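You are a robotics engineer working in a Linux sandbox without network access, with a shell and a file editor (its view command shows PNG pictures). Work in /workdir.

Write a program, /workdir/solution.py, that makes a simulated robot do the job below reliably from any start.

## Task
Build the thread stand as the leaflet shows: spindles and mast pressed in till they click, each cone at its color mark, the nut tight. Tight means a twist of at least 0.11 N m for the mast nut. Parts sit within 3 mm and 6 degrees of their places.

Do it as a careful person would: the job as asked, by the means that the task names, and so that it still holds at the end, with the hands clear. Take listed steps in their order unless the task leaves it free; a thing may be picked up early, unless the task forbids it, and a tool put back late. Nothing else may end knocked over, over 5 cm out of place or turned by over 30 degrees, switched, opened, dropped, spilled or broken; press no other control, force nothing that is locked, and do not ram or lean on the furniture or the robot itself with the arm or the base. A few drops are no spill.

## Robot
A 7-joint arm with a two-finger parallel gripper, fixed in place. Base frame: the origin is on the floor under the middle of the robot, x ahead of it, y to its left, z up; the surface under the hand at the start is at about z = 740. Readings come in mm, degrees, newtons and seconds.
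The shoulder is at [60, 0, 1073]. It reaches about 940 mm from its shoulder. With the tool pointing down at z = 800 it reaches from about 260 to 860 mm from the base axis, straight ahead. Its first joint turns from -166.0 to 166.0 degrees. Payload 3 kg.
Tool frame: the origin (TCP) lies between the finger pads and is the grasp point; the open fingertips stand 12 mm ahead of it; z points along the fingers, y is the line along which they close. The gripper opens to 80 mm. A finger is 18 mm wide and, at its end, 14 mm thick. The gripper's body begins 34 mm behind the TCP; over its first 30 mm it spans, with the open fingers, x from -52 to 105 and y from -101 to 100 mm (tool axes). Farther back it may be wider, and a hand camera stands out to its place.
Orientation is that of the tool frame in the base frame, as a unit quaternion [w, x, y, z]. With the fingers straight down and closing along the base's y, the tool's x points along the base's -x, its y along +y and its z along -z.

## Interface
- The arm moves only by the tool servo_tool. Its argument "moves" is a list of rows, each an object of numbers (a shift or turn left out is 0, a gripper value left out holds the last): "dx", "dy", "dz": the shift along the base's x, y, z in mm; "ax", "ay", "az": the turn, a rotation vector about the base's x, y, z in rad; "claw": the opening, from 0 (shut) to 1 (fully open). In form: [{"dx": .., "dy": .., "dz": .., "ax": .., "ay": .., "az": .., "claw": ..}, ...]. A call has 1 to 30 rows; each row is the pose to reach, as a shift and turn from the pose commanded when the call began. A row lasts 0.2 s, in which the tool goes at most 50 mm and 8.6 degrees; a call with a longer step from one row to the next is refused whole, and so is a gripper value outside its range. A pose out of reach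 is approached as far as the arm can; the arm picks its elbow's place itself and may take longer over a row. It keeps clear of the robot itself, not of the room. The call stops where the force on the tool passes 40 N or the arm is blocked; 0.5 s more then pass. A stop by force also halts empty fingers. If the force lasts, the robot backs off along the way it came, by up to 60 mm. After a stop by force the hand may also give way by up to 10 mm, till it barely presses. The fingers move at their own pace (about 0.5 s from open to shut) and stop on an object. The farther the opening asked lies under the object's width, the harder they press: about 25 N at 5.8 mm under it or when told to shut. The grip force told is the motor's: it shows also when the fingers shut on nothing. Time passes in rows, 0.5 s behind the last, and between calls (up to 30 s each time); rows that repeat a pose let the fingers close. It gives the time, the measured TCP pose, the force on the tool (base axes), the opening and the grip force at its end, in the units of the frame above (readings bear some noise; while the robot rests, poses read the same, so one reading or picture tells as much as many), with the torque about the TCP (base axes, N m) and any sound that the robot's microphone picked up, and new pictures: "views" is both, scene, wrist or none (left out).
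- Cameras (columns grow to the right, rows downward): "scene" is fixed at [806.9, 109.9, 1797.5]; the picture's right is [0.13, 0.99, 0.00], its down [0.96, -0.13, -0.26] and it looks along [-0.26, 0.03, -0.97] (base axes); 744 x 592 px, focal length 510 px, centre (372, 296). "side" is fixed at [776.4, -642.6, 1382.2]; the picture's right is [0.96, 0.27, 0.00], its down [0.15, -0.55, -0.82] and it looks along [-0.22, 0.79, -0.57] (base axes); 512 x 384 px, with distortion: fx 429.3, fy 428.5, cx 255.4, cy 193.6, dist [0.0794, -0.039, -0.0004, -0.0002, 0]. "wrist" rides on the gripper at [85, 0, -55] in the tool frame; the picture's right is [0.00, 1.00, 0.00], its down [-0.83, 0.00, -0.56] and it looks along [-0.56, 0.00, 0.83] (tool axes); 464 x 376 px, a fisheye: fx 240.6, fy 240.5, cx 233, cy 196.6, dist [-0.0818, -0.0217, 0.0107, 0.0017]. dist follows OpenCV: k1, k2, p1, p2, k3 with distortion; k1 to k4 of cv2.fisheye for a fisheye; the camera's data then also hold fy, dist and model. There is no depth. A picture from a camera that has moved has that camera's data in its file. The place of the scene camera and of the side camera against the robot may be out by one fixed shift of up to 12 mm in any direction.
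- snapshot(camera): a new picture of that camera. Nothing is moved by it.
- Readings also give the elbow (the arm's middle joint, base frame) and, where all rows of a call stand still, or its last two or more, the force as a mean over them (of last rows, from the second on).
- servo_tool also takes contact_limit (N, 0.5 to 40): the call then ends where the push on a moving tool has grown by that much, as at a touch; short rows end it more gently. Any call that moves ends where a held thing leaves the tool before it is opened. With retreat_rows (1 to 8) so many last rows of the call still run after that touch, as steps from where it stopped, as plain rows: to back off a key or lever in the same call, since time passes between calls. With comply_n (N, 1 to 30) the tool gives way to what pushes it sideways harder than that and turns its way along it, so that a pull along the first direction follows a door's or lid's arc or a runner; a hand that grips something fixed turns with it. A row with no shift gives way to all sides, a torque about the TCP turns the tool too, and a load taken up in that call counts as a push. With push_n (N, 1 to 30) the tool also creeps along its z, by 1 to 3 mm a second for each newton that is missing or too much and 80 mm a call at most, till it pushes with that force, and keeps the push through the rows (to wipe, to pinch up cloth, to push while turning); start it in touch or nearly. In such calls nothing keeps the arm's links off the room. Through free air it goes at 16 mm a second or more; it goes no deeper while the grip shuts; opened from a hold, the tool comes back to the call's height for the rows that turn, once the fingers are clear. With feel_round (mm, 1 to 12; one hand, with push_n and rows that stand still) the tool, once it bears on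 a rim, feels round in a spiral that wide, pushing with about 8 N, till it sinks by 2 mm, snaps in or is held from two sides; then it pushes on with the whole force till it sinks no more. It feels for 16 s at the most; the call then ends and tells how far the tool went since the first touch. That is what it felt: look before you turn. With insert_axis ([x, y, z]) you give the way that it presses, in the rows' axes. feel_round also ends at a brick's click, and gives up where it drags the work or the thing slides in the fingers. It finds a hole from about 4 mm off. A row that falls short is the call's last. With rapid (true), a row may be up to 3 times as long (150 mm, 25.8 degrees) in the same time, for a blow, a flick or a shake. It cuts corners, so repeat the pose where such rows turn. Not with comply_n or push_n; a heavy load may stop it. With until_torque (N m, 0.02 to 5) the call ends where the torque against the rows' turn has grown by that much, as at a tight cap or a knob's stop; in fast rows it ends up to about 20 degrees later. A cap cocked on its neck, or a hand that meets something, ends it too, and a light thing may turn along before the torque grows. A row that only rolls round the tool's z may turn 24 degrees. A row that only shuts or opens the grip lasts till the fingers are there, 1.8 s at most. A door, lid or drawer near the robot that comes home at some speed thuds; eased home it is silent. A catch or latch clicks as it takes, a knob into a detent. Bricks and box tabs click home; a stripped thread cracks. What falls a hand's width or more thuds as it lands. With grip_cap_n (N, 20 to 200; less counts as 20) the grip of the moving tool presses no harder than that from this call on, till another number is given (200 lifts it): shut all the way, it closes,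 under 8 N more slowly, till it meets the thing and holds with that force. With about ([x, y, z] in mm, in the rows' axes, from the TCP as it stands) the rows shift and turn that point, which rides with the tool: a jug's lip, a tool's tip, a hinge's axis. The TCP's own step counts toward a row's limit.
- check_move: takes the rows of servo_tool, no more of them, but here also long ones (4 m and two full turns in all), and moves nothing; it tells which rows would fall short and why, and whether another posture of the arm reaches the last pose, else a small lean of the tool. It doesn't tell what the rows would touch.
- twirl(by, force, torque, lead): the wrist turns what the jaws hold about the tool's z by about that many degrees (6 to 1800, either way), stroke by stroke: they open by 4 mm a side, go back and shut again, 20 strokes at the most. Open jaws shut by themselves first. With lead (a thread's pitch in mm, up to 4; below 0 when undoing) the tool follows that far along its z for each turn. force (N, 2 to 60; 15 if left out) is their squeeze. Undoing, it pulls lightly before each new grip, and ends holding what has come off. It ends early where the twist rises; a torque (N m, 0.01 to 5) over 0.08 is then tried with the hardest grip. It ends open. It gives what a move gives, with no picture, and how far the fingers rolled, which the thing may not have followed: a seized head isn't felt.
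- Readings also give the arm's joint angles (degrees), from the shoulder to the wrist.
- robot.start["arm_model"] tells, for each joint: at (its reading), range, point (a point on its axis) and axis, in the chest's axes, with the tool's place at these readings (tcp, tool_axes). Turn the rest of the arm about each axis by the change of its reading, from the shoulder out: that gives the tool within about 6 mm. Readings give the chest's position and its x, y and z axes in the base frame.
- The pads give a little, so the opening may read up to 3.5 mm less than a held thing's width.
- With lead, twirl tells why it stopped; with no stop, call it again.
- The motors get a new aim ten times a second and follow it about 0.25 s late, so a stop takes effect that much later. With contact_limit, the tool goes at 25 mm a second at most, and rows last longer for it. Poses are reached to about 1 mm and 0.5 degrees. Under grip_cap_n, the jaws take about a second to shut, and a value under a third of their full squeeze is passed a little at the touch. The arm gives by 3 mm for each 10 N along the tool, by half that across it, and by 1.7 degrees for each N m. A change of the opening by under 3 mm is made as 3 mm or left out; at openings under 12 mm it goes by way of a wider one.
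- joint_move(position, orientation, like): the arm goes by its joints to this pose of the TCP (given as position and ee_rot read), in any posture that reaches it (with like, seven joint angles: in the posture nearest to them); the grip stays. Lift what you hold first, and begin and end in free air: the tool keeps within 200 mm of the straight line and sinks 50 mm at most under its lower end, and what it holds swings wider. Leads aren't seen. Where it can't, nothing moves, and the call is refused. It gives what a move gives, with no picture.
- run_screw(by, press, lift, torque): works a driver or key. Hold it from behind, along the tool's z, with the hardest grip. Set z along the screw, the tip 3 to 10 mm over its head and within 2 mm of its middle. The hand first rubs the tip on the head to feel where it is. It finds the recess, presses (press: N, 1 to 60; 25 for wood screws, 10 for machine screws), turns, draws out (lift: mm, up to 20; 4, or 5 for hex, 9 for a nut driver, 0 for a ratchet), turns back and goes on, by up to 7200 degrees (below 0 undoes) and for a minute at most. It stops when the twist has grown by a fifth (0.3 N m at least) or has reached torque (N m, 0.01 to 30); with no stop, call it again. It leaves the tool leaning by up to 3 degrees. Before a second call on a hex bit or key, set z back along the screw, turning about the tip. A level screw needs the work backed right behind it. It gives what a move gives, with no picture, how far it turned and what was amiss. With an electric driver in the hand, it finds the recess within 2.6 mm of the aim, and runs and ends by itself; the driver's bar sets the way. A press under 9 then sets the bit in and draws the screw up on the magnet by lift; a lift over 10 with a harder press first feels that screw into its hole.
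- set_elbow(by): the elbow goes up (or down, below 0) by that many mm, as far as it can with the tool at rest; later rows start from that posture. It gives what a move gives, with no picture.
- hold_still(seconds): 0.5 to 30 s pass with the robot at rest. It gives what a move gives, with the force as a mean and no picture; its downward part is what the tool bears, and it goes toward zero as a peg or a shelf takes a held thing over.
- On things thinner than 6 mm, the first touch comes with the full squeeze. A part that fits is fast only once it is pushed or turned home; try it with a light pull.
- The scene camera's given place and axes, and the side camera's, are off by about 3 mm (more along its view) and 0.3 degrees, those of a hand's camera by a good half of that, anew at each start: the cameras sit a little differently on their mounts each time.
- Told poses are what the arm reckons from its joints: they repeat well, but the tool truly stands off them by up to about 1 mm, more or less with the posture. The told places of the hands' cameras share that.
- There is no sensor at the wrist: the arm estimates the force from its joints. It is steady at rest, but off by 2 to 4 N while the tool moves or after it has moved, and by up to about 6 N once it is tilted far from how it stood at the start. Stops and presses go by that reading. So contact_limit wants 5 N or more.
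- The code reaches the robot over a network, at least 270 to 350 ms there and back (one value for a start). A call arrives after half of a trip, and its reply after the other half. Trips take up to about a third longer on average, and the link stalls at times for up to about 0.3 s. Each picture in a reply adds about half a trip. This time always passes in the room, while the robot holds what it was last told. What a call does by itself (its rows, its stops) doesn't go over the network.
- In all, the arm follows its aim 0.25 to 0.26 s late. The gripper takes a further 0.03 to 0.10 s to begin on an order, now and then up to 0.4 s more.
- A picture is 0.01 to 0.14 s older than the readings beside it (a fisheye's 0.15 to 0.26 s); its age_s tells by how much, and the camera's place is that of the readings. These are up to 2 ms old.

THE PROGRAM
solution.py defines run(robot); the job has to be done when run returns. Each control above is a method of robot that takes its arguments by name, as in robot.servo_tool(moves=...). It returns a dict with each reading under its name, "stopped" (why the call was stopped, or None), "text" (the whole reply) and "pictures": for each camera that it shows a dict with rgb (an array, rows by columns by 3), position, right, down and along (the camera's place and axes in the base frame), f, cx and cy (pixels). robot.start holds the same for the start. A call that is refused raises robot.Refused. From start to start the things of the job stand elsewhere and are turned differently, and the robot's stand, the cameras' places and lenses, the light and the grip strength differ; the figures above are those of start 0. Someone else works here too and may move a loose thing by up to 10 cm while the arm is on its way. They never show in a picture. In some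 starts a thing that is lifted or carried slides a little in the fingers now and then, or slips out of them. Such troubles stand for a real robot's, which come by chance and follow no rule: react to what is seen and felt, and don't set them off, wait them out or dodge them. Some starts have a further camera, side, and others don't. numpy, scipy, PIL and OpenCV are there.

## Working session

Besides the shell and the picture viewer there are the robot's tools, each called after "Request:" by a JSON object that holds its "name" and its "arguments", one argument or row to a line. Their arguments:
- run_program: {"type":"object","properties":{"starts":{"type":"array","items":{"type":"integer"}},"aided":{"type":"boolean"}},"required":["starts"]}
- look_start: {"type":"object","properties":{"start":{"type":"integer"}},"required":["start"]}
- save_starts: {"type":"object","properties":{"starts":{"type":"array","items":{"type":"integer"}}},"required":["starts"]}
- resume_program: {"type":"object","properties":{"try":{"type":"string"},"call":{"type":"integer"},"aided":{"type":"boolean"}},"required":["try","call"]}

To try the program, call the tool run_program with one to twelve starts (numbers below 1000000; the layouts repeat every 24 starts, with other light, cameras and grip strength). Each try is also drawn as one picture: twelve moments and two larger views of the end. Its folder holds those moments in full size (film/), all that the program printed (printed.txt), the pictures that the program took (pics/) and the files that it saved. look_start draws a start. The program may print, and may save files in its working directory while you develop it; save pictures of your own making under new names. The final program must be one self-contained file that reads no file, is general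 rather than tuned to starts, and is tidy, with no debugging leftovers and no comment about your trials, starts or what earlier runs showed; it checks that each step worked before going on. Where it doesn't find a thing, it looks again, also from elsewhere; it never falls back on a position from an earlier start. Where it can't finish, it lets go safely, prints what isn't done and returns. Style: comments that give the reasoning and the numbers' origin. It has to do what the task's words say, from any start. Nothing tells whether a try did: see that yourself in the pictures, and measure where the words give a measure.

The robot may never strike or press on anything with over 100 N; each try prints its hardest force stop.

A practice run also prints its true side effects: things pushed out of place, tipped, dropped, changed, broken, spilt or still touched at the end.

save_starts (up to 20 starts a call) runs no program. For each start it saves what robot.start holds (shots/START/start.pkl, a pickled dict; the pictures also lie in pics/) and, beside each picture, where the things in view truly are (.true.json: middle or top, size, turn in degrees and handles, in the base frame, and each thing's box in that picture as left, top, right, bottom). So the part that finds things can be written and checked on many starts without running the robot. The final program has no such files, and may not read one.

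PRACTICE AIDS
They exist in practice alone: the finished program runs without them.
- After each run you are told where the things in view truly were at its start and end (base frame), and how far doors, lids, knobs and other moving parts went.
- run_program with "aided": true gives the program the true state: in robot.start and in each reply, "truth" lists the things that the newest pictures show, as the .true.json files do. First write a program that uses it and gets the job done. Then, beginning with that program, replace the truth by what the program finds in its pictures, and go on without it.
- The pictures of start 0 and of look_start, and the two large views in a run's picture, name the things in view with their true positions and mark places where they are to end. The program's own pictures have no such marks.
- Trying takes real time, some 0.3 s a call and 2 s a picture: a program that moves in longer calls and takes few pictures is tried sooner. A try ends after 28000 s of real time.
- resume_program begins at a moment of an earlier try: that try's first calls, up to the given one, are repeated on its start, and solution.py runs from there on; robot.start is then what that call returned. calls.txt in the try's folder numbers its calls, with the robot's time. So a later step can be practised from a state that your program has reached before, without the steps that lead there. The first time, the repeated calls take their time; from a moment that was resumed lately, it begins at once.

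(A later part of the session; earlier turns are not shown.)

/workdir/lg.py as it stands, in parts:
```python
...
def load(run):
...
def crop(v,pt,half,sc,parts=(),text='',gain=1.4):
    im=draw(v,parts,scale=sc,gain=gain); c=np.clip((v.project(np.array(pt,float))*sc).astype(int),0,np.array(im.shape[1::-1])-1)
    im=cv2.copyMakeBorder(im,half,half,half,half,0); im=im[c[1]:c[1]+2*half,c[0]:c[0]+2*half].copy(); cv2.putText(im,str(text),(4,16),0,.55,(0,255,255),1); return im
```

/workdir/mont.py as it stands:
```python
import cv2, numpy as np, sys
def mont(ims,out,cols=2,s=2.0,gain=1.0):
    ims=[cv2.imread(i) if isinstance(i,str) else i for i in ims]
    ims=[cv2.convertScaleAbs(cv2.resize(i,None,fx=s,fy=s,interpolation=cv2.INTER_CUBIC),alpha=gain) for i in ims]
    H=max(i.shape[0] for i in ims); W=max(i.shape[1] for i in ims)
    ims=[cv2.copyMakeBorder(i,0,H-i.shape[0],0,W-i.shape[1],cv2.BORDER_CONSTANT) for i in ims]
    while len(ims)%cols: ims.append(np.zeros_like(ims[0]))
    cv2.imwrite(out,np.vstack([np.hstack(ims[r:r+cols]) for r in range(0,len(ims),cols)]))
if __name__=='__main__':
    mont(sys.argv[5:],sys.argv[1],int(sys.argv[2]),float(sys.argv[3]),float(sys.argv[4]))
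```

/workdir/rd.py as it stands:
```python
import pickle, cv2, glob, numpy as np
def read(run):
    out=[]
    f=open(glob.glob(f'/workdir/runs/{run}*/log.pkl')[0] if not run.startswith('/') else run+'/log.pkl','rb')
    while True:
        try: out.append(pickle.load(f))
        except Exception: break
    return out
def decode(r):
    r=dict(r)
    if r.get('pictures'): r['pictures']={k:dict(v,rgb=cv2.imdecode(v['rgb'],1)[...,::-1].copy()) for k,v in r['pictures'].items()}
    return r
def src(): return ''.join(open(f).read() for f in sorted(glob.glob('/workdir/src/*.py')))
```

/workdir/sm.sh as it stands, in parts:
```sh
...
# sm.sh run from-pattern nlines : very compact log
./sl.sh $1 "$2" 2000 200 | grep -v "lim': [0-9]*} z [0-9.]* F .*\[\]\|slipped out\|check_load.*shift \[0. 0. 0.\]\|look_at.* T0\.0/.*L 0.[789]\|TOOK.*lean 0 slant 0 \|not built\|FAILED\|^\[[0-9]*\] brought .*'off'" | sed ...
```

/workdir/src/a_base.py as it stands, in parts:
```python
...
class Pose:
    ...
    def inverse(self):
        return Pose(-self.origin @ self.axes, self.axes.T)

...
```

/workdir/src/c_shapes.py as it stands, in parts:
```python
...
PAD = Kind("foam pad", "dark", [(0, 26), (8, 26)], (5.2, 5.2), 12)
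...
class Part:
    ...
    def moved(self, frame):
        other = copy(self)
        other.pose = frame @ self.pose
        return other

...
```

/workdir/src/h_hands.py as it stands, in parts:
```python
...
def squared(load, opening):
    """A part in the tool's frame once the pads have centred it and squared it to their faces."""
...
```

View /workdir/v/a.png

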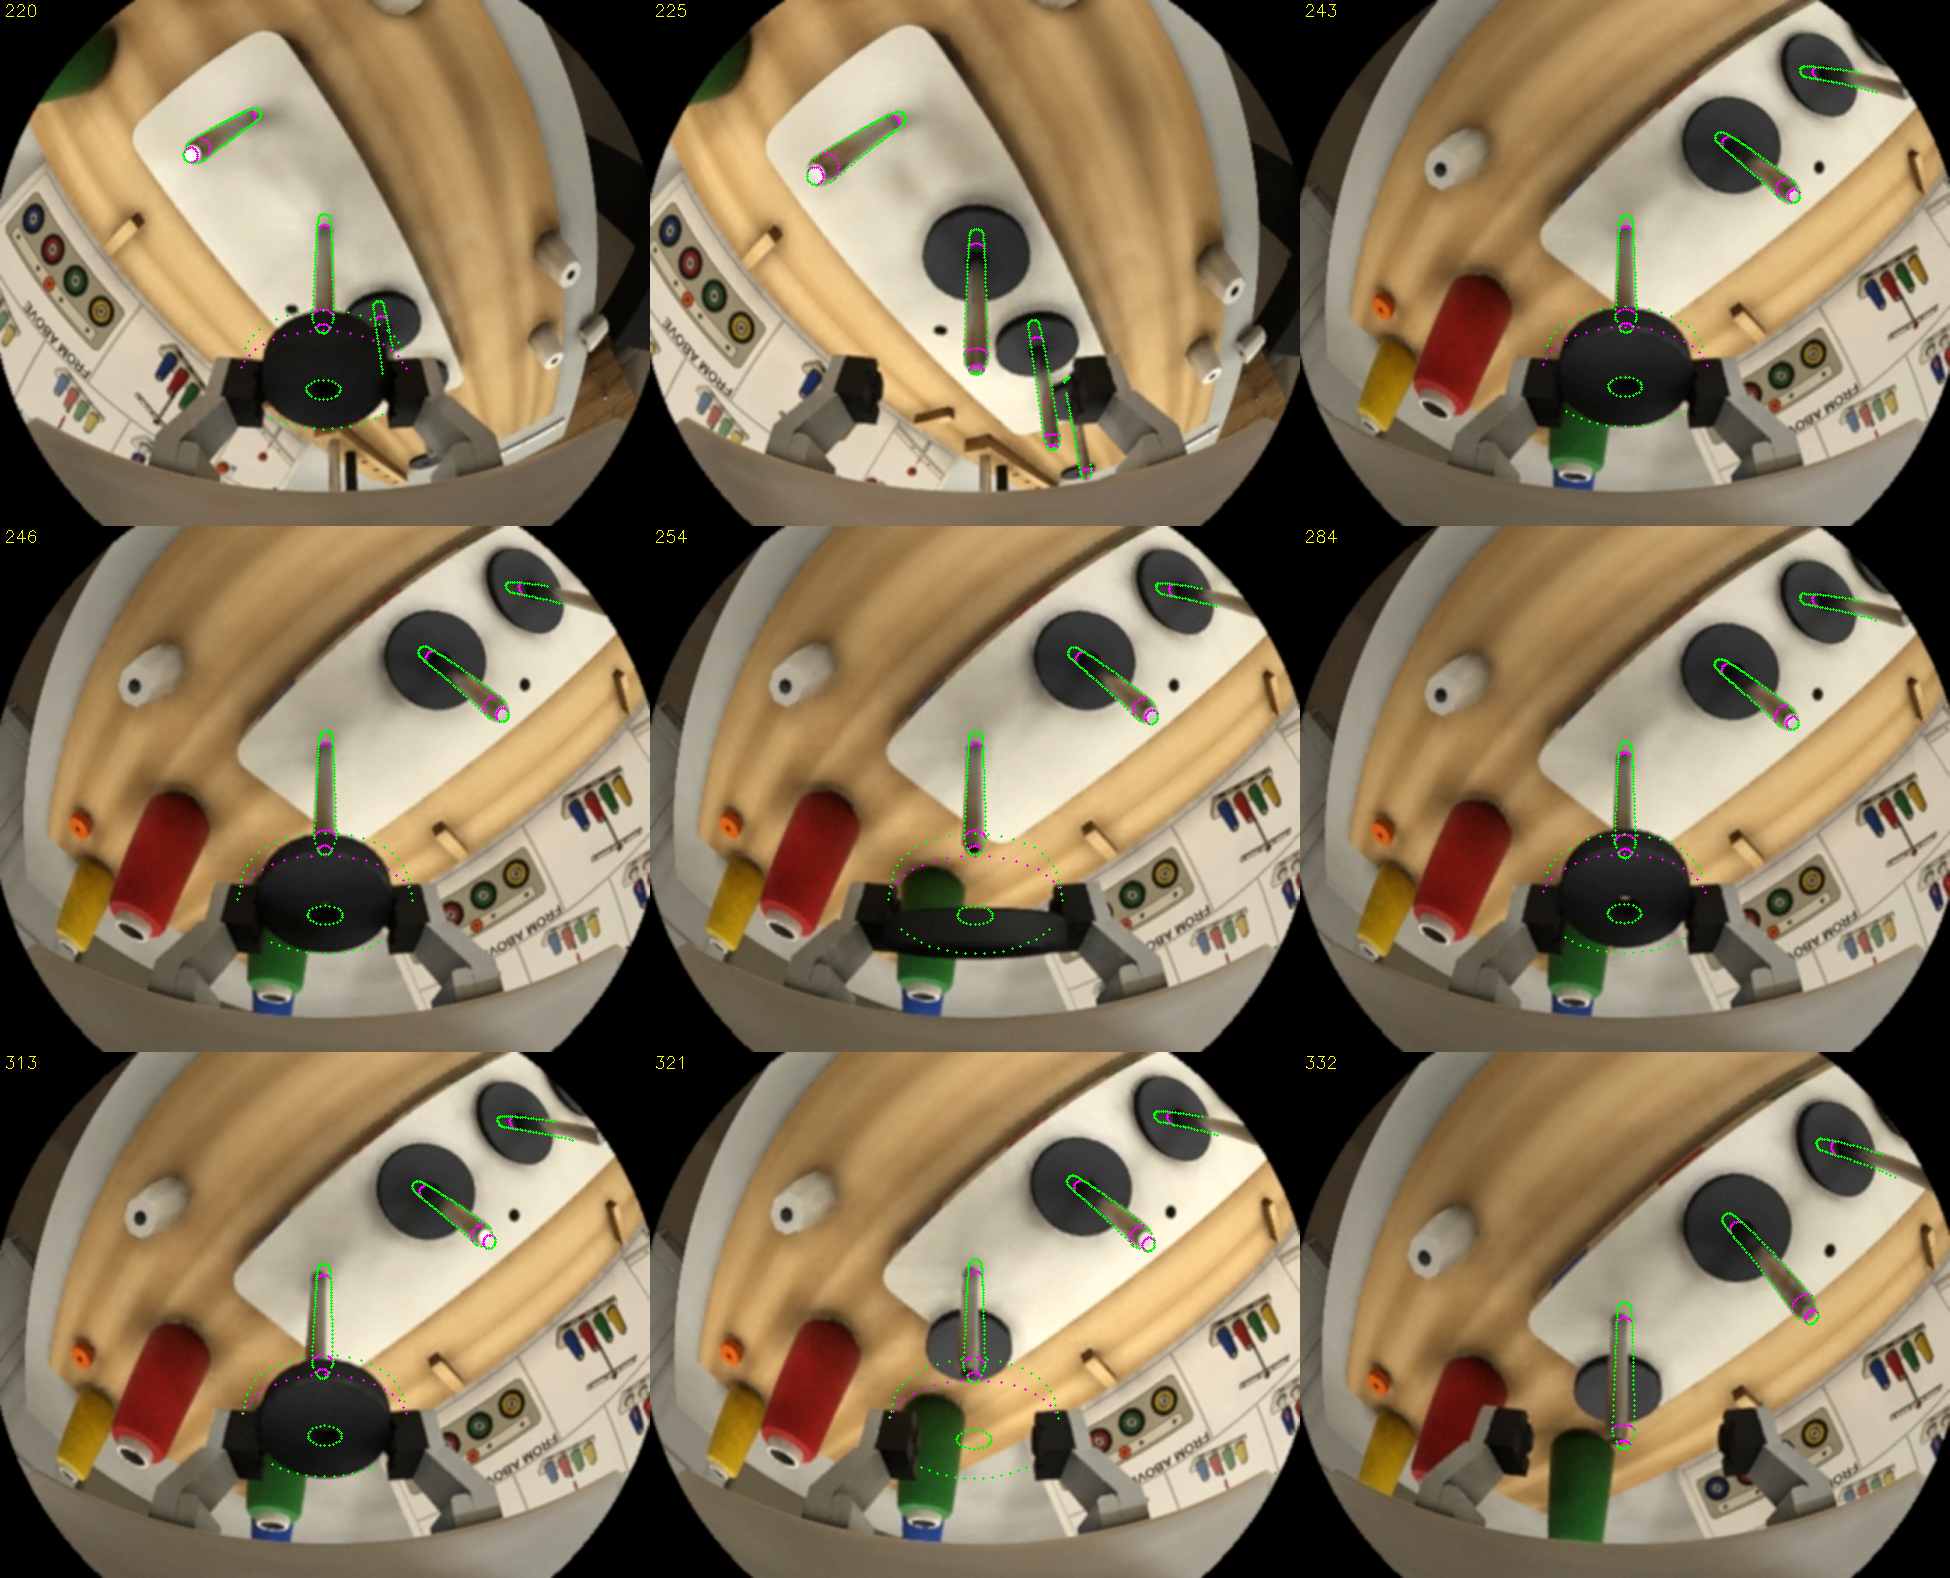

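```bash
cd /workdir && for r in runs/020_start1* runs/019_start1*; do grep -A3 "check_load" $r/log.txt | awk -v r=${r#runs/} '/check_load/ && !/shift \[ ?-?0\. +-?0\. +-?0\.\]/{print r, $0; getline; getline; print "      ", $0}' | sed -e 's/  */ /g; s/_start/_/' | cut -c1-190; done | head -120; cat held.py | head -40
```

```text
020_120 [243 t408] check_load foam pad L 0.65 -> 0.7 shift [ 2.9 0. -3. ] foot [ 3.4 0. -3. ] turn [-0. 2.4 -0. ] 
 [247 t414] brought foam pad ('head 45 lean 2', 'goal z', np.float64(782.0), 'short', 33, 'off', array([0.2, 0.4]))
020_120 [284 t478] check_load foam pad L 0.34 -> 0.66 shift [ 2.9 0.2 -0.6] foot [ 3.5 0.2 -0.6] turn [-0.1 2.4 0. ] 
 [286 t483] servo_tool {'contact_limit': 9} z 835.0 F [-1. -0.3 2.2] op 49.0 ['stopped in row 8: touch']
020_120 [313 t525] check_load foam pad L 0.67 -> 0.73 shift [ 1. 0.1 -2.4] foot [ 1.4 0.1 -2.4] turn [-0.1 1.8 -0. ] 
 [315 t529] servo_tool {'contact_limit': 9} z 854.5 F [-0.3 0. 0.5] op 39.2 ['stopped in row 4: touch']
020_120 [659 t1071] check_load lower mast L 0.56 -> 0.67 shift [-0.2 0.2 0.7] foot [5.8 0.6 0.6] turn [-0.2 3.3 -0.2] 
 [661 t1074] servo_tool {'contact_limit': 7} z 877.8 F [-1.5 0.4 0.7] op 13.2 ['stopped in row 4: touch']
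020_121 [552 t867] check_load nut L 0.08 -> 0.81 shift [0.2 0.2 4.6] foot [0.1 0.3 4.6] turn [-0.2 -0.2 0.2] 
 [556 t871] brought nut ('head 0 lean 2', 'goal z', np.float64(999.7), 'short', 0, 'off', array([-0.6, 0.1]))
020_122 [228 t381] check_load foam pad L 0.66 -> 0.77 shift [ 0.6 0.2 -2. ] foot [ 0.9 0.2 -2. ] turn [-0.1 1.8 -0. ] 
 [230 t385] servo_tool {'contact_limit': 9} z 855.7 F [-0.1 -0.1 0.3] op 47.4 ['stopped in row 4: touch']
020_123 [249 t421] check_load foam pad L 0.51 -> 0.6 shift [ 1.4 -0. -3. ] foot [ 0.9 -0.1 -3. ] turn [ 0.3 -2.2 0. ] 
 [251 t427] servo_tool {'contact_limit': 9} z 812.1 F [-1.3 -0.1 2.6] op 48.8 []
020_123 [549 t876] check_load nut L 0.08 -> 0.79 shift [ 0.5 -0.1 5.5] foot [ 0.7 -0.1 5.5] turn [ 0. 0.7 -0.1] 
 [553 t881] brought nut ('head 180 lean 1', 'goal z', np.float64(1000.9), 'short', 0, 'off', array([-0.1, -0.1]))
020_124 [266 t448] check_load foam pad L 0.27 -> 0.77 shift [-2.3 0.2 -1.9] foot [-2. 0.3 -1.9] turn [-0.2 1.5 -0. ] 
 [268 t454] servo_tool {'contact_limit': 9} z 812.7 F [ 1.5 -3.9 0. ] op 48.5 []
020_124 [382 t623] check_load cone holder L 0.41 -> 0.78 shift [-0.6 0.2 2.5] foot [-1.4 0.1 2.5] turn [ 0.1 -1.6 0.4] 
 [384 t629] servo_tool {'contact_limit': 6} z 817.1 F [ 1.2 -1.4 -0.4] op 27.8 []
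020_124 [570 t912] check_load nut L 0.14 -> 0.78 shift [0.1 0.2 4.9] foot [0.5 0.3 4.9] turn [-0.2 1.4 0.4] 
 [574 t917] brought nut ('head -180 lean 2', 'goal z', np.float64(1000.1), 'short', 0, 'off', array([0.4, 0.4]))
020_125 [204 t352] check_load foam pad L 0.57 -> 0.66 shift [ 1.6 0.5 -2.7] foot [ 2.1 0.6 -2.8] turn [-0.2 2.3 0. ] 
 [206 t356] servo_tool {'contact_limit': 9} z 858.4 F [-2.9 -1.5 -0.2] op 39.0 ['stopped in row 3: touch']
020_125 [261 t440] check_load foam pad L 0.61 -> 0.62 shift [ 2.1 -0.2 -1.2] foot [ 2.4 -0.2 -1.2] turn [0.2 1.4 0. ] 
 [263 t446] servo_tool {'contact_limit': 9} z 814.0 F [-1.2 -0.2 0.2] op 48.8 []
020_125 [496 t849] check_load yellow cone L 0.48 -> 0.88 shift [-0.1 0.5 5.9] foot [0.5 0.9 5.9] turn [-0.3 0.4 1.1] 
 [500 t854] brought yellow cone ('head 165 lean 0', 'goal z', np.float64(873.2), 'short', 0, 'off', array([-0.3, 0.8]))
020_125 [648 t1073] check_load guide bar L 0.57 -> 0.77 shift [-0.5 0.3 2. ] foot [-0.5 0.4 2. ] turn [-0.4 0.1 0. ] 
 [650 t1078] servo_tool {'contact_limit': 6} z 986.7 F [-2. 0.5 1. ] op 20.9 []
020_125 [671 t1107] check_load nut L 0.18 -> 0.8 shift [0.4 0.4 8. ] foot [0.6 0.5 8. ] turn [-0.6 0.7 0.1] 
 [675 t1112] brought nut ('head -180 lean 2', 'goal z', np.float64(1003.1), 'short', 0, 'off', array([ 0., -0.]))
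020_126 [266 t448] check_load foam pad L 0.75 -> 0.8 shift [ 1. 0.1 -1.7] foot [ 1.3 0.1 -1.7] turn [0.1 1.5 0. ] 
 [268 t453] servo_tool {'contact_limit': 9} z 813.1 F [-0.2 -0.5 0.6] op 40.3 []
020_126 [321 t533] check_load foam pad L 0.32 -> 0.74 shift [ 0.7 0.2 -3.6] foot [ 1.1 0.2 -3.6] turn [-0.1 2.1 -0. ] 
 [323 t537] servo_tool {'contact_limit': 9} z 856.9 F [ 0.4 1.1 -1.2] op 46.0 ['stopped in row 3: touch']
020_126 [391 t646] check_load cone holder L 0.42 -> 0.78 shift [-0.8 0.3 3.7] foot [-2. 0.2 3.7] turn [ 0.1 -2.2 -0.4] 
 [393 t652] servo_tool {'contact_limit': 6} z 818.6 F [-0.1 2. 0.9] op 26.3 []
020_126 [625 t996] check_load nut L 0.1 -> 0.8 shift [0.4 0.1 5.4] foot [0.4 0.2 5.4] turn [-0.2 0.1 0.1] 
 [629 t1001] brought nut ('head -180 lean 3', 'goal z', np.float64(999.9), 'short', 0, 'off', array([ 0.1, -0.1]))
020_127 [386 t651] check_load cone holder L 0.56 -> 0.7 shift [-0.8 0.2 -0.2] foot [-2. 0.2 -0.2] turn [ 0. -2.4 -0.2] 
 [388 t657] servo_tool {'contact_limit': 6} z 814.7 F [ 1.4 1.3 -1.7] op 26.7 []
020_128 [180 t303] check_load foam pad L 0.71 -> 0.77 shift [ 1.4 0.1 -2. ] foot [ 1.9 0.1 -2. ] turn [-0.1 2.1 0. ] 
 [182 t308] servo_tool {'contact_limit': 9} z 812.3 F [-1.5 0.1 -2.2] op 48.6 []
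020_128 [203 t344] check_load foam pad L 0.64 -> 0.68 shift [ 1.1 -0. -1.8] foot [ 1.4 -0. -1.8] turn [ 0.1 1.7 -0. ] 
 [205 t348] servo_tool {'contact_limit': 9} z 856.0 F [-0.5 -0.6 -0.6] op 46.9 ['stopped in row 4: touch']
020_128 [506 t827] check_load guide bar L 0.55 -> 0.78 shift [ 0.1 -0. 2.1] foot [ 0.1 -0. 2.1] turn [0. 0.1 0. ] 
 [508 t832] servo_tool {'contact_limit': 6} z 987.1 F [-2.8 -0.8 1.7] op 20.7 []
020_128 [529 t861] check_load nut L 0.03 -> 0.83 shift [0.3 0. 5.9] foot [0.6 0. 5.9] turn [-0.1 1.1 0. ] 
 [533 t866] brought nut ('head -180 lean 2', 'goal z', np.float64(1000.8), 'short', 0, 'off', array([0.1, 0.1]))
020_130 [245 t403] check_load foam pad L 0.66 -> 0.67 shift [ 1.8 -0. -2. ] foot [ 2. -0. -2.] turn [-0. 1.1 0. ] 
 [247 t407] servo_tool {'contact_limit': 9} z 857.9 F [-0.8 0.5 -1.5] op 47.0 ['stopped in row 4: touch']
020_130 [546 t865] check_load nut L 0.12 -> 0.78 shift [0. 0.2 4.5] foot [0.1 0.2 4.5] turn [-0.2 0.3 -0.2] 
 [550 t870] brought nut ('head 180 lean 0', 'goal z', np.float64(999.7), 'short', 0, 'off', array([-0.6, -0.1]))
020_131 [206 t346] check_load foam pad L 0.64 -> 0.7 shift [ 2.7 0.3 -3.9] foot [ 3.5 0.3 -3.9] turn [-0. 3.4 0. ] 
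 [210 t351] brought foam pad ('head 135 lean 3', 'goal z', np.float64(781.2), 'short', 33, 'off', array([0. , 0.1]))
019_110 [160 t266] check_load foam pad L 0.32 -> 0.52 shift [-5.6 0.2 3.5] foot [-5.8 0.3 3.5] turn [-0.4 -1.1 -0.9] true-est [ 3.8 -4.2 3.5] T0
 [164 t272] brought foam pad ('head 133 lean 1', 'goal z', np.float64(789.2), 'short', 27, 'off', array([0.1, 1. ]))
019_110 [208 t346] check_load foam pad L 0.31 -> 0.45 shift [-4. 0.1 2.3] foot [-4.2 0.1 2.3] turn [-0.1 -0.9 -0.7] true-est [ 3.2 -2.9 2.7] T0
 [212 t352] brought foam pad ('head 134 lean 1', 'goal z', np.float64(787.5), 'short', 27, 'off', array([0. , 0.7]))
019_110 [263 t431] check_load foam pad L 0.33 -> 0.59 shift [-8.1 0.1 5.4] foot [-8.4 0.2 5.4] turn [-0.1 -1.5 -0.5] true-est [ 6. -6.1 5.2] T0
 [268 t438] brought foam pad ('head 134 lean 1', 'goal z', np.float64(791.1), 'short', 24, 'off', array([ 0.5, -1. ]))
019_110 [339 t557] check_load foam pad L 0.35 -> 0.63 shift [-8.7 0.2 4.8] foot [-9. 0.2 4.7] turn [-0. -1.2 -0.7] true-est [ 3.1 -5.5 8.5] T2
 [343 t563] brought foam pad ('head 122 lean 21', 'goal z', np.float64(794.7), 'short', 21, 'off', array([-0.3, -0.6]))
019_110 [489 t774] check_load cone holder L 0.27 -> 0.75 shift [-1.2 0. 13.8] foot [-0.4 -0. 13.9] turn [0.1 1.6 0.2] true-est [-2.9 -2.4 4.2] T1
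 [493 t780] brought cone holder ('head 45 lean 8', 'goal z', np.float64(823.1), 'short', 0, 'off', array([-0.1, 0.1]))
019_110 [619 t1002] check_load cone holder L 0.63 -> 0.78 shift [ 0.6 -0.3 -1.1] foot [-2.4 0.3 -1.3] turn [-1. -5.9 -1.7] true-est [ 0.4 0.1 -1.4] T2
 [623 t1007] brought cone holder ('head 133 lean 6', 'goal z', np.float64(807.2), 'short', 9, 'off', array([0. , 0.4]))
019_110 [713 t1127] check_load cone holder L 0.35 -> 0.83 shift [-0.7 0.1 -3.3] foot [-1.8 0.1 -3.3] turn [ 0. -2.2 0.2] true-est [-0.7 -0.1 -0. ] T0
 [715 t1132] servo_tool {'contact_limit': 6} z 835.3 F [1.6 0.7 1.4] op 27.4 ['stopped in row 10: touch']
019_110 [800 t1269] check_load blue cone L 0.86 -> 0.89 shift [0.5 0.3 0.3] foot [ 2.7 -1.4 3.9] turn [0.1 2.8 1.2] true-est [-0.5 1. -0.1] T95
 [803 t1275] check_load blue cone L 0.95 -> 0.95 shift [0. 0. 0.] foot [0. 0. 0.] turn [0. 0. 0.] true-est [-0.6 -0.4 -0.7] T1
019_110 [915 t1449] check_load red cone L 0.72 -> 0.84 shift [0. 0.4 0.5] foot [ 0.4 -2.6 0.5] turn [ 2. 0.2 -0. ] true-est [ 1.1 0.6 -0.5] T2
 [917 t1455] servo_tool {'contact_limit': 6} z 888.2 F [2.6 0.2 1.2] op 41.8 ['stopped in row 13: touch']
019_110 [976 t1530] check_load red cone L 0.71 -> 0.84 shift [0.3 0.4 0.4] foot [ 0.4 -2.2 0.3] turn [ 1.7 0.1 -0.4] true-est [ 0.8 1.5 -0.9] T2
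 [978 t1535] servo_tool {'contact_limit': 6} z 888.6 F [ 0.8 -0.5 2.9] op 41.6 ['stopped in row 13: touch']
019_111 [167 t280] check_load foam pad L 0.3 -> 0.5 shift [-7. -0.2 4.6] foot [-7.3 -0.2 4.6] turn [ 0.1 -1.5 1. ] true-est [ 5.1 -5.4 5.1] T0
 [171 t286] brought foam pad ('head 135 lean 1', 'goal z', np.float64(790.2), 'short', 27, 'off', array([-0.4, 1.1]))
019_111 [241 t406] check_load foam pad L 0.19 -> 0.54 shift [-8.2 -0.3 5.2] foot [-8.5 -0.4 5.2] turn [ 0.2 -1.3 1.7] true-est [-6.6 -5.1 5.8] T0
 [247 t414] check_load foam pad L 0.58 -> 0.58 shift [0. 0. 0.] foot [0. 0. 0.] turn [0. 0. 0.] true-est [-10.3 -6.1 10.7] T3
019_111 [330 t531] check_load foam pad L 0.3 -> 0.48 shift [-6.8 -0.4 4.6] foot [-7.2 -0.6 4.6] turn [ 0.3 -2. 2.4] true-est [-4.2 -3.5 6.6] T0
 [336 t538] check_load foam pad L 0.6 -> 0.6 shift [0. 0. 0.] foot [0. 0. 0.] turn [0. 0. 0.] true-est [-7. -6.7 12.8] T5
019_111 [426 t666] check_load foam pad L 0.26 -> 0.45 shift [-5.9 -0.1 4.9] foot [-6.5 -0.1 4.8] turn [ 0. -3.1 0.6] true-est [ 4. -4.1 6.2] T1
 [432 t673] check_load foam pad L 0.55 -> 0.55 shift [0. 0. 0.] foot [0. 0. 0.] turn [0. 0. 0.] true-est [ 6.9 -6.5 11.1] T5
019_111 [582 t898] check_load cone holder L 0.38 -> 0.74 shift [0.2 0.1 3.4] foot [-1.6 -0.5 3.2] turn [ 1. -3.6 1.5] true-est [ 0.1 0.2 -0.2] T4
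 [584 t903] servo_tool {'contact_limit': 6} z 853.1 F [0.8 0.2 1.9] op 25.9 ['stopped in row 8: touch']
019_111 [612 t937] check_load cone holder L 0.35 -> 0.76 shift [ 0.3 -0. 2.5] foot [-1.5 -0.7 2.4] turn [ 1.2 -3.4 1.7] true-est [-0.2 0.3 -0.1] T3
 [616 t942] brought cone holder ('head 47 lean 5', 'goal z', np.float64(812.0), 'short', 3, 'off', array([ 0.3, -0.1]))
019_111 [705 t1058] check_load cone holder L 0.37 -> 0.68 shift [0.6 0.2 1. ] foot [-1.5 -0.6 0.8] turn [ 1.4 -4.1 2.1] true-est [-0.4 0.3 -1.4] T3
 [709 t1063] brought cone holder ('head 47 lean 6', 'goal z', np.float64(810.1), 'short', 6, 'off', array([-0.2, -0. ]))
019_112 [112 t194] check_load spindle L 0.71 -> 0.74 shift [-0.1 0.1 0.4] foot [ 2. -0.1 0.4] turn [0.2 1.5 0.3] 
 [114 t198] servo_tool {'contact_limit': 7} z 836.5 F [0.7 0.5 0.9] op 8.0 ['stopped in row 8: touch']
019_112 [384 t646] check_load spindle L 0.54 -> 0.74 shift [-0.1 0. 6.4] foot [8.3 0.2 5.9] turn [-0.1 6. 0.1] true-est [-3. 3.5 -0.4] T179
 [390 t652] check_load spindle L 0.76 -> 0.76 shift [0. 0. 0.] foot [0. 0. 0.] turn [0. 0. 0.] true-est [ 0.2 0.4 -0.7] T178
019_112 [426 t698] check_load spindle L 0.58 -> 0.74 shift [-0.3 0.1 7.4] foot [6.4 0.2 7.3] turn [-0.1 4.8 -0. ] true-est [-3.2 3.4 -1.4] T179
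 [432 t704] check_load spindle L 0.79 -> 0.79 shift [0. 0. 0.] foot [0. 0. 0.] turn [0. 0. 0.] true-est [-0.3 0.6 -1.5] T178
019_112 [483 t769] check_load spindle L 0.47 -> 0.7 shift [-0.1 0.1 5. ] foot [9.3 0.3 4.4] turn [-0.2 6.8 0.1] true-est [-0.4 4.6 -1.1] T178
 [489 t775] check_load spindle L 0.6 -> 0.6 shift [0. 0. 0.] foot [0. 0. 0.] turn [0. 0. 0.] true-est [ 0.2 3.1 -8.2] T177
019_112 [527 t827] check_load spindle L 0.48 -> 0.72 shift [-0. 0.1 7.4] foot [7.7 0.5 7.1] turn [-0.3 5.6 0.3] true-est [-3.9 2.9 -1.2] T178
 [533 t832] check_load spindle L 0.76 -> 0.76 shift [0. 0. 0.] foot [0. 0. 0.] turn [0. 0. 0.] true-est [-0.9 1.1 -1.9] T178
019_112 [569 t880] check_load spindle L 0.52 -> 0.74 shift [-0.2 0.3 4.7] foot [-1. 1. 4.7] turn [-0.5 -0.6 -0.3] true-est [-0.7 0.6 -1.2] T179
 [573 t885] brought spindle ('head 135 lean 1', 'goal z', np.float64(840.4), 'short', 0, 'off', array([0.4, 0.5]))
019_112 [681 t1025] check_load spindle L 0.43 -> 0.71 shift [0. 0.2 6.4] foot [7.7 0.9 6. ] turn [-0.5 5.5 0.1] true-est [-2.9 2.6 -1.2] T178
 [687 t1030] check_load spindle L 0.77 -> 0.77 shift [0. 0. 0.] foot [0. 0. 0.] turn [0. 0. 0.] true-est [-1.1 1.1 -1.6] T179
019_112 [723 t1077] check_load spindle L 0.48 -> 0.7 shift [0.1 0.1 7.4] foot [7.5 0.6 7. ] turn [-0.3 5.3 0.3] true-est [-3.1 2.7 -1.9] T177
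 [729 t1083] check_load spindle L 0.68 -> 0.68 shift [0. 0. 0.] foot [0. 0. 0.] turn [0. 0. 0.] true-est [0.5 0. 7.4] T175
019_112 [799 t1219] check_load lower mast L 0.78 -> 0.84 shift [-0.2 0.2 1. ] foot [-0.2 1.6 -1.3] turn [-0.2 -1.2 -0.8] 
 [801 t1223] servo_tool {'contact_limit': 7} z 875.4 F [ 0.1 0.3 -1.3] op 13.0 ['stopped in row 4: touch']
019_112 [807 t1245] check_load lower mast L 0.78 -> 0.88 shift [0.1 0.3 0.8] foot [ 0.2 0.6 -2.8] turn [-0.4 -2. -0.2] 
 [809 t1249] servo_tool {'contact_limit': 7} z 874.4 F [-0.3 1. 0.1] op 13.0 ['stopped in row 4: touch']
019_112 [815 t1271] check_load lower mast L 0.76 -> 0.83 shift [ 1.6 -0. -0.2] foot [ 1.9 -0.3 -4. ] turn [ 0. -2.1 0.1] 
 [817 t1275] servo_tool {'contact_limit': 7} z 873.1 F [0.5 0.5 0.4] op 13.0 ['stopped in row 4: touch']
019_112 [823 t1297] check_load lower mast L 0.73 -> 0.78 shift [ 0.9 -0. 0.1] foot [ 1.2 0.2 -3.1] turn [ 0. -1.8 -0.1] 
 [825 t1301] servo_tool {'contact_limit': 7} z 872.0 F [ 1. 0.3 -1. ] op 13.0 ['stopped in row 4: touch']
019_112 [831 t1323] check_load lower mast L 0.64 -> 0.77 shift [1.6 0.1 0.3] foot [ 1.9 -0.1 -2.2] turn [-0.2 -1.4 0.1] 
 [833 t1327] servo_tool {'contact_limit': 7} z 870.6 F [0.4 1.3 1.1] op 13.0 ['stopped in row 4: touch']
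019_113 [196 t320] check_load foam pad L 0.31 -> 0.55 shift [-8.2 -0.1 5.2] foot [-8.5 -0.1 5.1] turn [ 0.1 -1.8 0.3] true-est [ 5.3 -5.8 5.9] T0
 [200 t326] brought foam pad ('head 135 lean 2', 'goal z', np.float64(790.7), 'short', 24, 'off', array([-0.4, 0. ]))
019_113 [302 t504] check_load foam pad L 0.38 -> 0.59 shift [-7. -0. 4.9] foot [-7.3 -0. 4.9] turn [ 0. -1.4 0.2] true-est [-6. -5.2 4.9] T0
 [306 t510] brought foam pad ('head 45 lean 2', 'goal z', np.float64(790.2), 'short', 27, 'off', array([0.4, 0.6]))
from lg import *
import pickle
def views(kind=None):
    for run,n,d in pickle.load(open('/tmp/held.pkl','rb')):
        if kind and kind not in d['part'][0]: continue
        v=View(d['picture']); v.pose=Pose(*d['pose']); v.white=d['white']; v.tool=Pose(*d['tool']); v.opening=d['opening']
        f,b,_=hand_blocks(v.opening,v.tool); v.hand=f+b[:3]; v.part=thing(d['part']); v.things=[thing(t) for t in d['things']]; v.truth=d['truth']; v.run=run; v.n=n
        yield v
def true_of(v,p):
    key=p.kind.name.replace(' cone',' thread')
    c=[t for t in v.truth if key in t['name'] and length(t['at']-p.middle)<40]
    return min(c,key=lambda t:length(t['at']-p.middle)) if c else None
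```

```bash
cd /workdir && for r in runs/020_start1*; do echo $r $(grep -c feel_round $r/log.txt); grep -B1 feel_round $r/log.txt | grep -v "^--" | sed -e 's/  */ /g; s/servo_tool //; s/the tool went since the first touch://' | cut -c1-120 | head -8; done | head -80
```

```text
runs/020_start120 11
[248 t416] {'contact_limit': 9} z 847.5 F [-0.8 0.9 0.2] op 39.6 ['stopped in row 5: touch']
[249 t423] {'push_n': 8, 'feel_round': 4} z 837.4 F [-0.2 1.8 0.2] op 49.6 [' [-0.6, -0.6, -0.1]', 'stopped in row 3: it
[256 t433] {'contact_limit': 9} z 837.3 F [-1.9 -0.2 1.2] op 49.4 ['stopped in row 8: touch']
[257 t442] {'push_n': 8, 'feel_round': 4} z 837.5 F [-0.1 -0.2 1.5] op 49.4 [' [-0.7, 0.0, 0.1]', 'stopped in row 3: it 
[286 t483] {'contact_limit': 9} z 835.0 F [-1. -0.3 2.2] op 49.0 ['stopped in row 8: touch']
[287 t490] {'push_n': 8, 'feel_round': 4} z 834.7 F [-4.2 -2.4 1.1] op 49.4 [' [-1.5, -1.7, -0.2]', 'stopped in row 3: i
[315 t529] {'contact_limit': 9} z 854.5 F [-0.3 0. 0.5] op 39.2 ['stopped in row 4: touch']
[316 t535] {'push_n': 8, 'feel_round': 4} z 831.3 F [0.8 0.2 1.3] op 39.6 [' [0.9, -0.1, -19.2]', 'stopped in row 3: it 
runs/020_start121 0
runs/020_start122 1
[230 t385] {'contact_limit': 9} z 855.7 F [-0.1 -0.1 0.3] op 47.4 ['stopped in row 4: touch']
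[231 t392] {'push_n': 8, 'feel_round': 4} z 812.2 F [0. 0. 0.7] op 49.0 [' [-1.7, -0.3, 0.1]', 'stopped in row 3: it san
runs/020_start123 1
[554 t882] {'contact_limit': 6} z 1011.6 F [-0.2 -0.4 0.1] op 24.0 ['stopped in row 4: touch']
[555 t900] {'push_n': 6, 'feel_round': 4} z 1007.5 F [-4.2 -0.6 5.2] op 23.7 [' [0.2, 0.5, -0.3]']
runs/020_start124 0
runs/020_start125 2
[182 t310] {'contact_limit': 9} z 856.7 F [-2. -0.9 -1.9] op 48.7 ['stopped in row 4: touch']
[183 t319] {'push_n': 8, 'feel_round': 4} z 812.7 F [-1.2 -1.8 -0.9] op 50.8 [' [-0.7, -1.1, 0.0]', 'stopped in row 3: i
[206 t356] {'contact_limit': 9} z 858.4 F [-2.9 -1.5 -0.2] op 39.0 ['stopped in row 3: touch']
[207 t361] {'push_n': 8, 'feel_round': 4} z 812.7 F [-2.3 -0.8 -1.4] op 49.0 [' [-1.1, -1.1, -42.4]', 'stopped in row 3:
runs/020_start126 2
[323 t537] {'contact_limit': 9} z 856.9 F [ 0.4 1.1 -1.2] op 46.0 ['stopped in row 3: touch']
[324 t545] {'push_n': 8, 'feel_round': 4} z 811.6 F [ 0.1 1.6 -0.8] op 48.9 [' [-1.2, -1.9, -0.1]', 'stopped in row 3: i
[630 t1002] {'contact_limit': 6} z 1009.6 F [0.4 0.6 0. ] op 23.7 ['stopped in row 4: touch']
[631 t1020] {'push_n': 6, 'feel_round': 4} z 1005.5 F [-7.7 -5.9 4.9] op 23.7 [' [2.9, 4.3, -0.5]']
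runs/020_start127 0
runs/020_start128 1
[205 t348] {'contact_limit': 9} z 856.0 F [-0.5 -0.6 -0.6] op 46.9 ['stopped in row 4: touch']
[206 t357] {'push_n': 8, 'feel_round': 4} z 812.1 F [-2.8 0.5 -0.9] op 48.6 [' [-0.2, -1.8, 0.0]', 'stopped in row 3: it
runs/020_start129 1
[223 t376] {'contact_limit': 9} z 856.3 F [-0.4 -0.2 1.6] op 47.2 ['stopped in row 4: touch']
[224 t386] {'push_n': 8, 'feel_round': 4} z 811.5 F [-0.7 0.1 2.4] op 48.8 [' [-1.6, 0.9, 0.1]', 'stopped in row 3: it s
runs/020_start130 2
[247 t407] {'contact_limit': 9} z 857.9 F [-0.8 0.5 -1.5] op 47.0 ['stopped in row 4: touch']
[248 t417] {'push_n': 8, 'feel_round': 4} z 811.2 F [ 0.6 2. -1. ] op 48.7 [' [-1.1, -1.7, -0.4]', 'stopped in row 3: it
[551 t871] {'contact_limit': 6} z 1010.4 F [-1.3 1.3 1.1] op 23.8 ['stopped in row 4: touch']
[552 t889] {'push_n': 6, 'feel_round': 4} z 1005.7 F [-0.4 1.7 6.8] op 23.6 [' [0.8, -1.0, -4.6]']
runs/020_start131 1
[211 t353] {'contact_limit': 9} z 858.8 F [-0.5 -0.1 0.6] op 39.3 ['stopped in row 3: touch']
[212 t360] {'push_n': 8, 'feel_round': 4} z 850.7 F [-0.5 1.2 0.8] op 50.8 [' [1.1, -1.8, -3.4]', 'stopped in row 3: it 
```

```bash
cd /workdir && for r in 121 122 123 125 126 127 129 131; do echo == $r; grep -A12 "look_at nut" runs/020_start$r/log.txt | sed -e 's/  */ /g; s/servo_tool //; s/the tool went since the first touch://' | cut -c1-130 | head -9; done; echo; sed -n '/^\[25[0-9] /,/^\[270 /p' runs/020_start124/log.txt | cut -c1-150 | head -12;  grep -B6 "^\[321 .*check_load" runs/020_start126/log.txt | cut -c1-150
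```

```text
== 121
[539 t848] look_at nut [ 219.4 -244.3 761.2] T0.8/114 L 0.95 was [ 0.7 -0.3 -4. ] 
[543 t852] look_again nut [ 218.9 -244.1 762.1] T2.7/-15 L 0.14 was [ 0.4 -0.2 -0.8] 
[547 t857] {'contact_limit': 7} z 769.4 F [2.6 0. 1. ] op 42.0 []
[549 t860] TOOK nut head 15 lean 0 slant 2 op 23.5 22.5 load [ 0.1 -0. 0.1]
[552 t867] check_load nut L 0.08 -> 0.81 shift [0.2 0.2 4.6] foot [0.1 0.3 4.6] turn [-0.2 -0.2 0.2] 
[555 t869] check_load nut L 0.81 -> 0.81 shift [-0. 0. -0.] foot [0. 0. 0.] turn [-0. -0. -0.] 
[556 t871] brought nut ('head 0 lean 2', 'goal z', np.float64(999.7), 'short', 0, 'off', array([-0.6, 0.1]))
[557 t873] {'contact_limit': 6} z 1006.5 F [ 2.4 -0.9 1.6] op 23.5 ['stopped in row 5: touch']
[558 t920] twirl {'by': 720, 'force': 15, 'torque': 0.15, 'lead': 1.0} z 1005.3 F [ 1. -0.3 0. ] op 36.5 ['fingers rolled: 720.0']
== 122
== 123
[535 t855] look_at nut [ 269. -237.5 761.9] T1.6/165 L 0.95 was [ 0.2 -0.2 -5.3] 
[539 t859] look_again nut [ 268.8 -238. 763.3] T4.0/95 L 0.18 was [ 0.2 0.5 -1.4] 
[543 t864] {'contact_limit': 7} z 771.7 F [-1.3 1.3 0.8] op 41.9 []
[545 t867] TOOK nut head 15 lean 4 slant 0 op 24.0 29.9 load [ 0.4 -0. 0.5]
[549 t876] check_load nut L 0.08 -> 0.79 shift [ 0.5 -0.1 5.5] foot [ 0.7 -0.1 5.5] turn [ 0. 0.7 -0.1] 
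[552 t879] check_load nut L 0.79 -> 0.79 shift [0. 0. 0.] foot [0. 0. 0.] turn [0. 0. 0.] 
[553 t881] brought nut ('head 180 lean 1', 'goal z', np.float64(1000.9), 'short', 0, 'off', array([-0.1, -0.1]))
[554 t882] {'contact_limit': 6} z 1011.6 F [-0.2 -0.4 0.1] op 24.0 ['stopped in row 4: touch']
[555 t900] {'push_n': 6, 'feel_round': 4} z 1007.5 F [-4.2 -0.6 5.2] op 23.7 [' [0.2, 0.5, -0.3]']
== 125
[658 t1088] look_at nut [ 163. -221.8 761.5] T1.7/32 L 0.95 was [-0.3 0. -5. ] 
[662 t1093] look_again nut [ 162.9 -221.8 762.2] T1.9/42 L 0.28 was [ 0.1 0.1 -0.7] 
[666 t1098] {'contact_limit': 7} z 770.2 F [-0.6 -1.1 -1.4] op 41.9 []
[668 t1101] TOOK nut head 75 lean 0 slant 2 op 24.1 30.8 load [-0.2 -0. 0.1]
[671 t1107] check_load nut L 0.18 -> 0.8 shift [0.4 0.4 8. ] foot [0.6 0.5 8. ] turn [-0.6 0.7 0.1] 
[674 t1110] check_load nut L 0.81 -> 0.81 shift [ 0. 0. -0.] foot [-0. -0. -0.] turn [-0. -0. -0.] 
[675 t1112] brought nut ('head -180 lean 2', 'goal z', np.float64(1003.1), 'short', 0, 'off', array([ 0., -0.]))
[676 t1114] {'contact_limit': 6} z 1008.7 F [-1.9 0.2 -0.9] op 23.3 ['stopped in row 5: touch']
[677 t1155] twirl {'by': 720, 'force': 15, 'torque': 0.15, 'lead': 1.0} z 1007.6 F [-1. 0.9 -0.5] op 37.6 ['fingers rolled: 720.0'
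== 126
[612 t978] look_at nut [ 220.4 -245.2 761.3] T0.6/-17 L 0.95 was [-0.3 0.2 -4.4] 
[616 t982] look_again nut [ 220.8 -245.4 762.6] T2.2/157 L 0.2 was [-0.4 0.2 -1.3] 
[620 t987] {'contact_limit': 7} z 770.0 F [1. 0.3 0.7] op 41.9 []
[622 t990] TOOK nut head 135 lean 0 slant 2 op 23.7 25.7 load [-0.3 0. -0.5]
[625 t996] check_load nut L 0.1 -> 0.8 shift [0.4 0.1 5.4] foot [0.4 0.2 5.4] turn [-0.2 0.1 0.1] 
[628 t999] check_load nut L 0.79 -> 0.79 shift [ 0. -0. -0.] foot [-0. -0. -0.] turn [ 0. 0. -0.] 
[629 t1001] brought nut ('head -180 lean 3', 'goal z', np.float64(999.9), 'short', 0, 'off', array([ 0.1, -0.1]))
[630 t1002] {'contact_limit': 6} z 1009.6 F [0.4 0.6 0. ] op 23.7 ['stopped in row 4: touch']
[631 t1020] {'push_n': 6, 'feel_round': 4} z 1005.5 F [-7.7 -5.9 4.9] op 23.7 [' [2.9, 4.3, -0.5]']
== 127
[560 t924] look_at nut [ 141.1 -234.4 757.2] T0.0/95 L 0.92 was [-0.5 -0. -0.4] 
[564 t928] look_again nut [ 140.7 -234.5 757. ] T0.0/81 L 0.9 was [0.4 0.1 0.2] 
[568 t934] {'contact_limit': 7} z 764.6 F [ 0. -0.5 0.2] op 42.2 []
[570 t937] TOOK nut head 90 lean 0 slant 0 op 23.8 34.3 load [-0.5 0. -0.3]
[573 t943] check_load nut L 0.73 -> 0.73 shift [-0. 0. 0.] foot [-0. 0. 0.] turn [ 0. -0. 0.] 
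[574 t945] brought nut ('head -180 lean 0', 'goal z', np.float64(994.7), 'short', 0, 'off', array([0.3, 0.1]))
[575 t947] {'contact_limit': 6} z 1000.7 F [0.2 1.2 2.1] op 23.8 ['stopped in row 6: touch']
[576 t986] twirl {'by': 720, 'force': 15, 'torque': 0.15, 'lead': 1.0} z 997.6 F [-0.4 0.4 0.2] op 38.0 ['fingers rolled: 720.0']
[577 t1035] twirl {'by': 720, 'force': 15, 'torque': 0.15, 'lead': 1.0} z 995.8 F [-0.8 -0.6 0. ] op 38.0 ['fingers rolled: 720.0'
== 129
[516 t824] look_at nut [ 255.8 -241.2 757.4] T0.0/-39 L 0.94 was [-0.1 0.1 -1. ] 
[520 t828] look_again nut [ 255.8 -241.3 757.1] T0.0/137 L 0.92 was [0. 0.1 0.2] 
[524 t833] {'contact_limit': 7} z 765.0 F [ 0. -1.2 1.1] op 41.9 []
[526 t836] TOOK nut head 135 lean 0 slant 0 op 24.1 37.2 load [ 0.6 -0. -0. ]
[529 t842] check_load nut L 0.77 -> 0.77 shift [ 0. -0. 0.] foot [ 0. -0. 0.] turn [-0. -0. 0.] 
[530 t844] brought nut ('head -180 lean 0', 'goal z', np.float64(995.0), 'short', 0, 'off', array([-0.3, 0.9]))
[531 t846] {'contact_limit': 6} z 1001.0 F [ 0.3 -0.8 2.4] op 24.1 ['stopped in row 6: touch']
[532 t888] twirl {'by': 720, 'force': 15, 'torque': 0.15, 'lead': 1.0} z 999.8 F [-1. -1.3 1.2] op 38.3 ['fingers rolled: 720.0']
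[533 t936] twirl {'by': 720, 'force': 15, 'torque': 0.15, 'lead': 1.0} z 997.8 F [-1.8 -0.9 1.8] op 38.3 ['fingers rolled: 720.0']
== 131
[553 t902] look_at nut [ 270.2 -246.7 757.4] T0.0/-176 L 0.95 was [-0.3 -0.1 -0.4] 
[557 t906] look_again nut [ 270.1 -246.6 756.8] T0.0/12 L 0.9 was [ 0.1 -0.1 0.6] 
[561 t911] {'contact_limit': 7} z 764.0 F [ 0.4 -1. 0. ] op 42.8 []
[563 t914] TOOK nut head 15 lean 0 slant 0 op 23.9 43.6 load [ 0.2 -0. -0.5]
[566 t921] check_load nut L 0.74 -> 0.74 shift [ 0. -0. 0.] foot [ 0. -0. 0.] turn [-0. 0. -0.] 
[567 t923] brought nut ('head 0 lean 0', 'goal z', np.float64(994.5), 'short', 0, 'off', array([ 0.1, -0.4]))
[568 t925] {'contact_limit': 6} z 1000.2 F [-0.5 -0.6 1.2] op 23.9 ['stopped in row 6: touch']
[569 t976] twirl {'by': 720, 'force': 15, 'torque': 0.15, 'lead': 1.0} z 998.3 F [ 0.3 0.4 -0.1] op 38.4 ['fingers rolled: 720.0']
[570 t1026] twirl {'by': 720, 'force': 15, 'torque': 0.15, 'lead': 1.0} z 996.5 F [-0.4 0.4 0.3] op 38.2 ['fingers rolled: 720.0']

[253 t428] look_at foam pad [-200.   -89.5  752.8] T0.0/131 L 0.95 was [0.5 0.2 0. ] 
[257 t434] look_again foam pad [-200.1  -89.4  753.4] T0.0/137 L 0.92 was [ 0.1 -0.1 -0.6] 
[261 t438]     servo_tool {'contact_limit': 7} z 763.2 F [-0.4 -0.5 -0.7] op 69.6 []
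[263 t442] TOOK foam pad head 135 lean 0 slant 0 op 39.6 7.6 load [-0.   0.   1.7]
[266 t448] check_load foam pad L 0.27 -> 0.77 shift [-2.3  0.2 -1.9] foot [-2.   0.3 -1.9] turn [-0.2  1.5 -0. ] 
[267 t450] brought foam pad ('head 135 lean 2', 'goal z', np.float64(782.7), 'short', 30, 'off', array([0. , 0.6]))
[268 t454]     servo_tool {'contact_limit': 9} z 812.7 F [ 1.5 -3.9  0. ] op 48.5 []
[271 t457] at_seat foam pad 1.0 L 0.91 
[271 t457] BUILT foam pad 

[276 t467] look_at foam pad [-297.1  -59.2  752.9] T0.0/69 L 0.94 was [ 0.3 -0.1  0.1] 
[280 t472] look_again foam pad [-297.   -59.2  753.1] T0.0/45 L 0.93 was [-0.  -0.1 -0.2] 
[303 t510] look_at foam pad [-282.7 -179.8  752.6] T0.0/-138 L 0.93 was [-0.3  0.4 -0.2] 
[303 t510] SEARCH foam pad [-282.7 -179.8  752.6] T0.0/-138
[308 t514] look_at foam pad [-282.7 -179.8  752.5] T0.0/-132 L 0.93 was [-0.   0.   0.1] 
[312 t518] look_again foam pad [-282.8 -179.7  752.9] T0.0/30 L 0.94 was [ 0.1 -0.1 -0.4] 
[316 t522]     servo_tool {'contact_limit': 7} z 762.7 F [ 0.9  1.  -0.5] op 69.4 []
[318 t526] TOOK foam pad head 90 lean 0 slant 0 op 39.8 8.6 load [-0.2  0.   2. ]
[321 t533] check_load foam pad L 0.32 -> 0.74 shift [ 0.7  0.2 -3.6] foot [ 1.1  0.2 -3.6] turn [-0.1  2.1 -0. ] 
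```

```bash
cd /workdir && cat > /tmp/p.py <<'EOF'
from lg import *
ims=[]
for r,ns in (('124',(266,570)),('126',(321,266,625)),('120',(284,243,220)),('131',(206,)),('125',(204,671)),('127',())):
    V=load('020_start'+r)
    for n in ns:
        v=V[n]; p=v.part
        if p.kind is PAD: p=squared(p.moved(v.tool.inverse()),v.opening).moved(v.tool)
        ims.append(crop(v,p.middle,230,3,[p],text=f'{r} {n} op {v.opening}',gain=2.2))
mont(ims,'v/a.png',4,1)
EOF
OMP_NUM_THREADS=1 python3 - < /tmp/p.py
```

```text
(no output)
```

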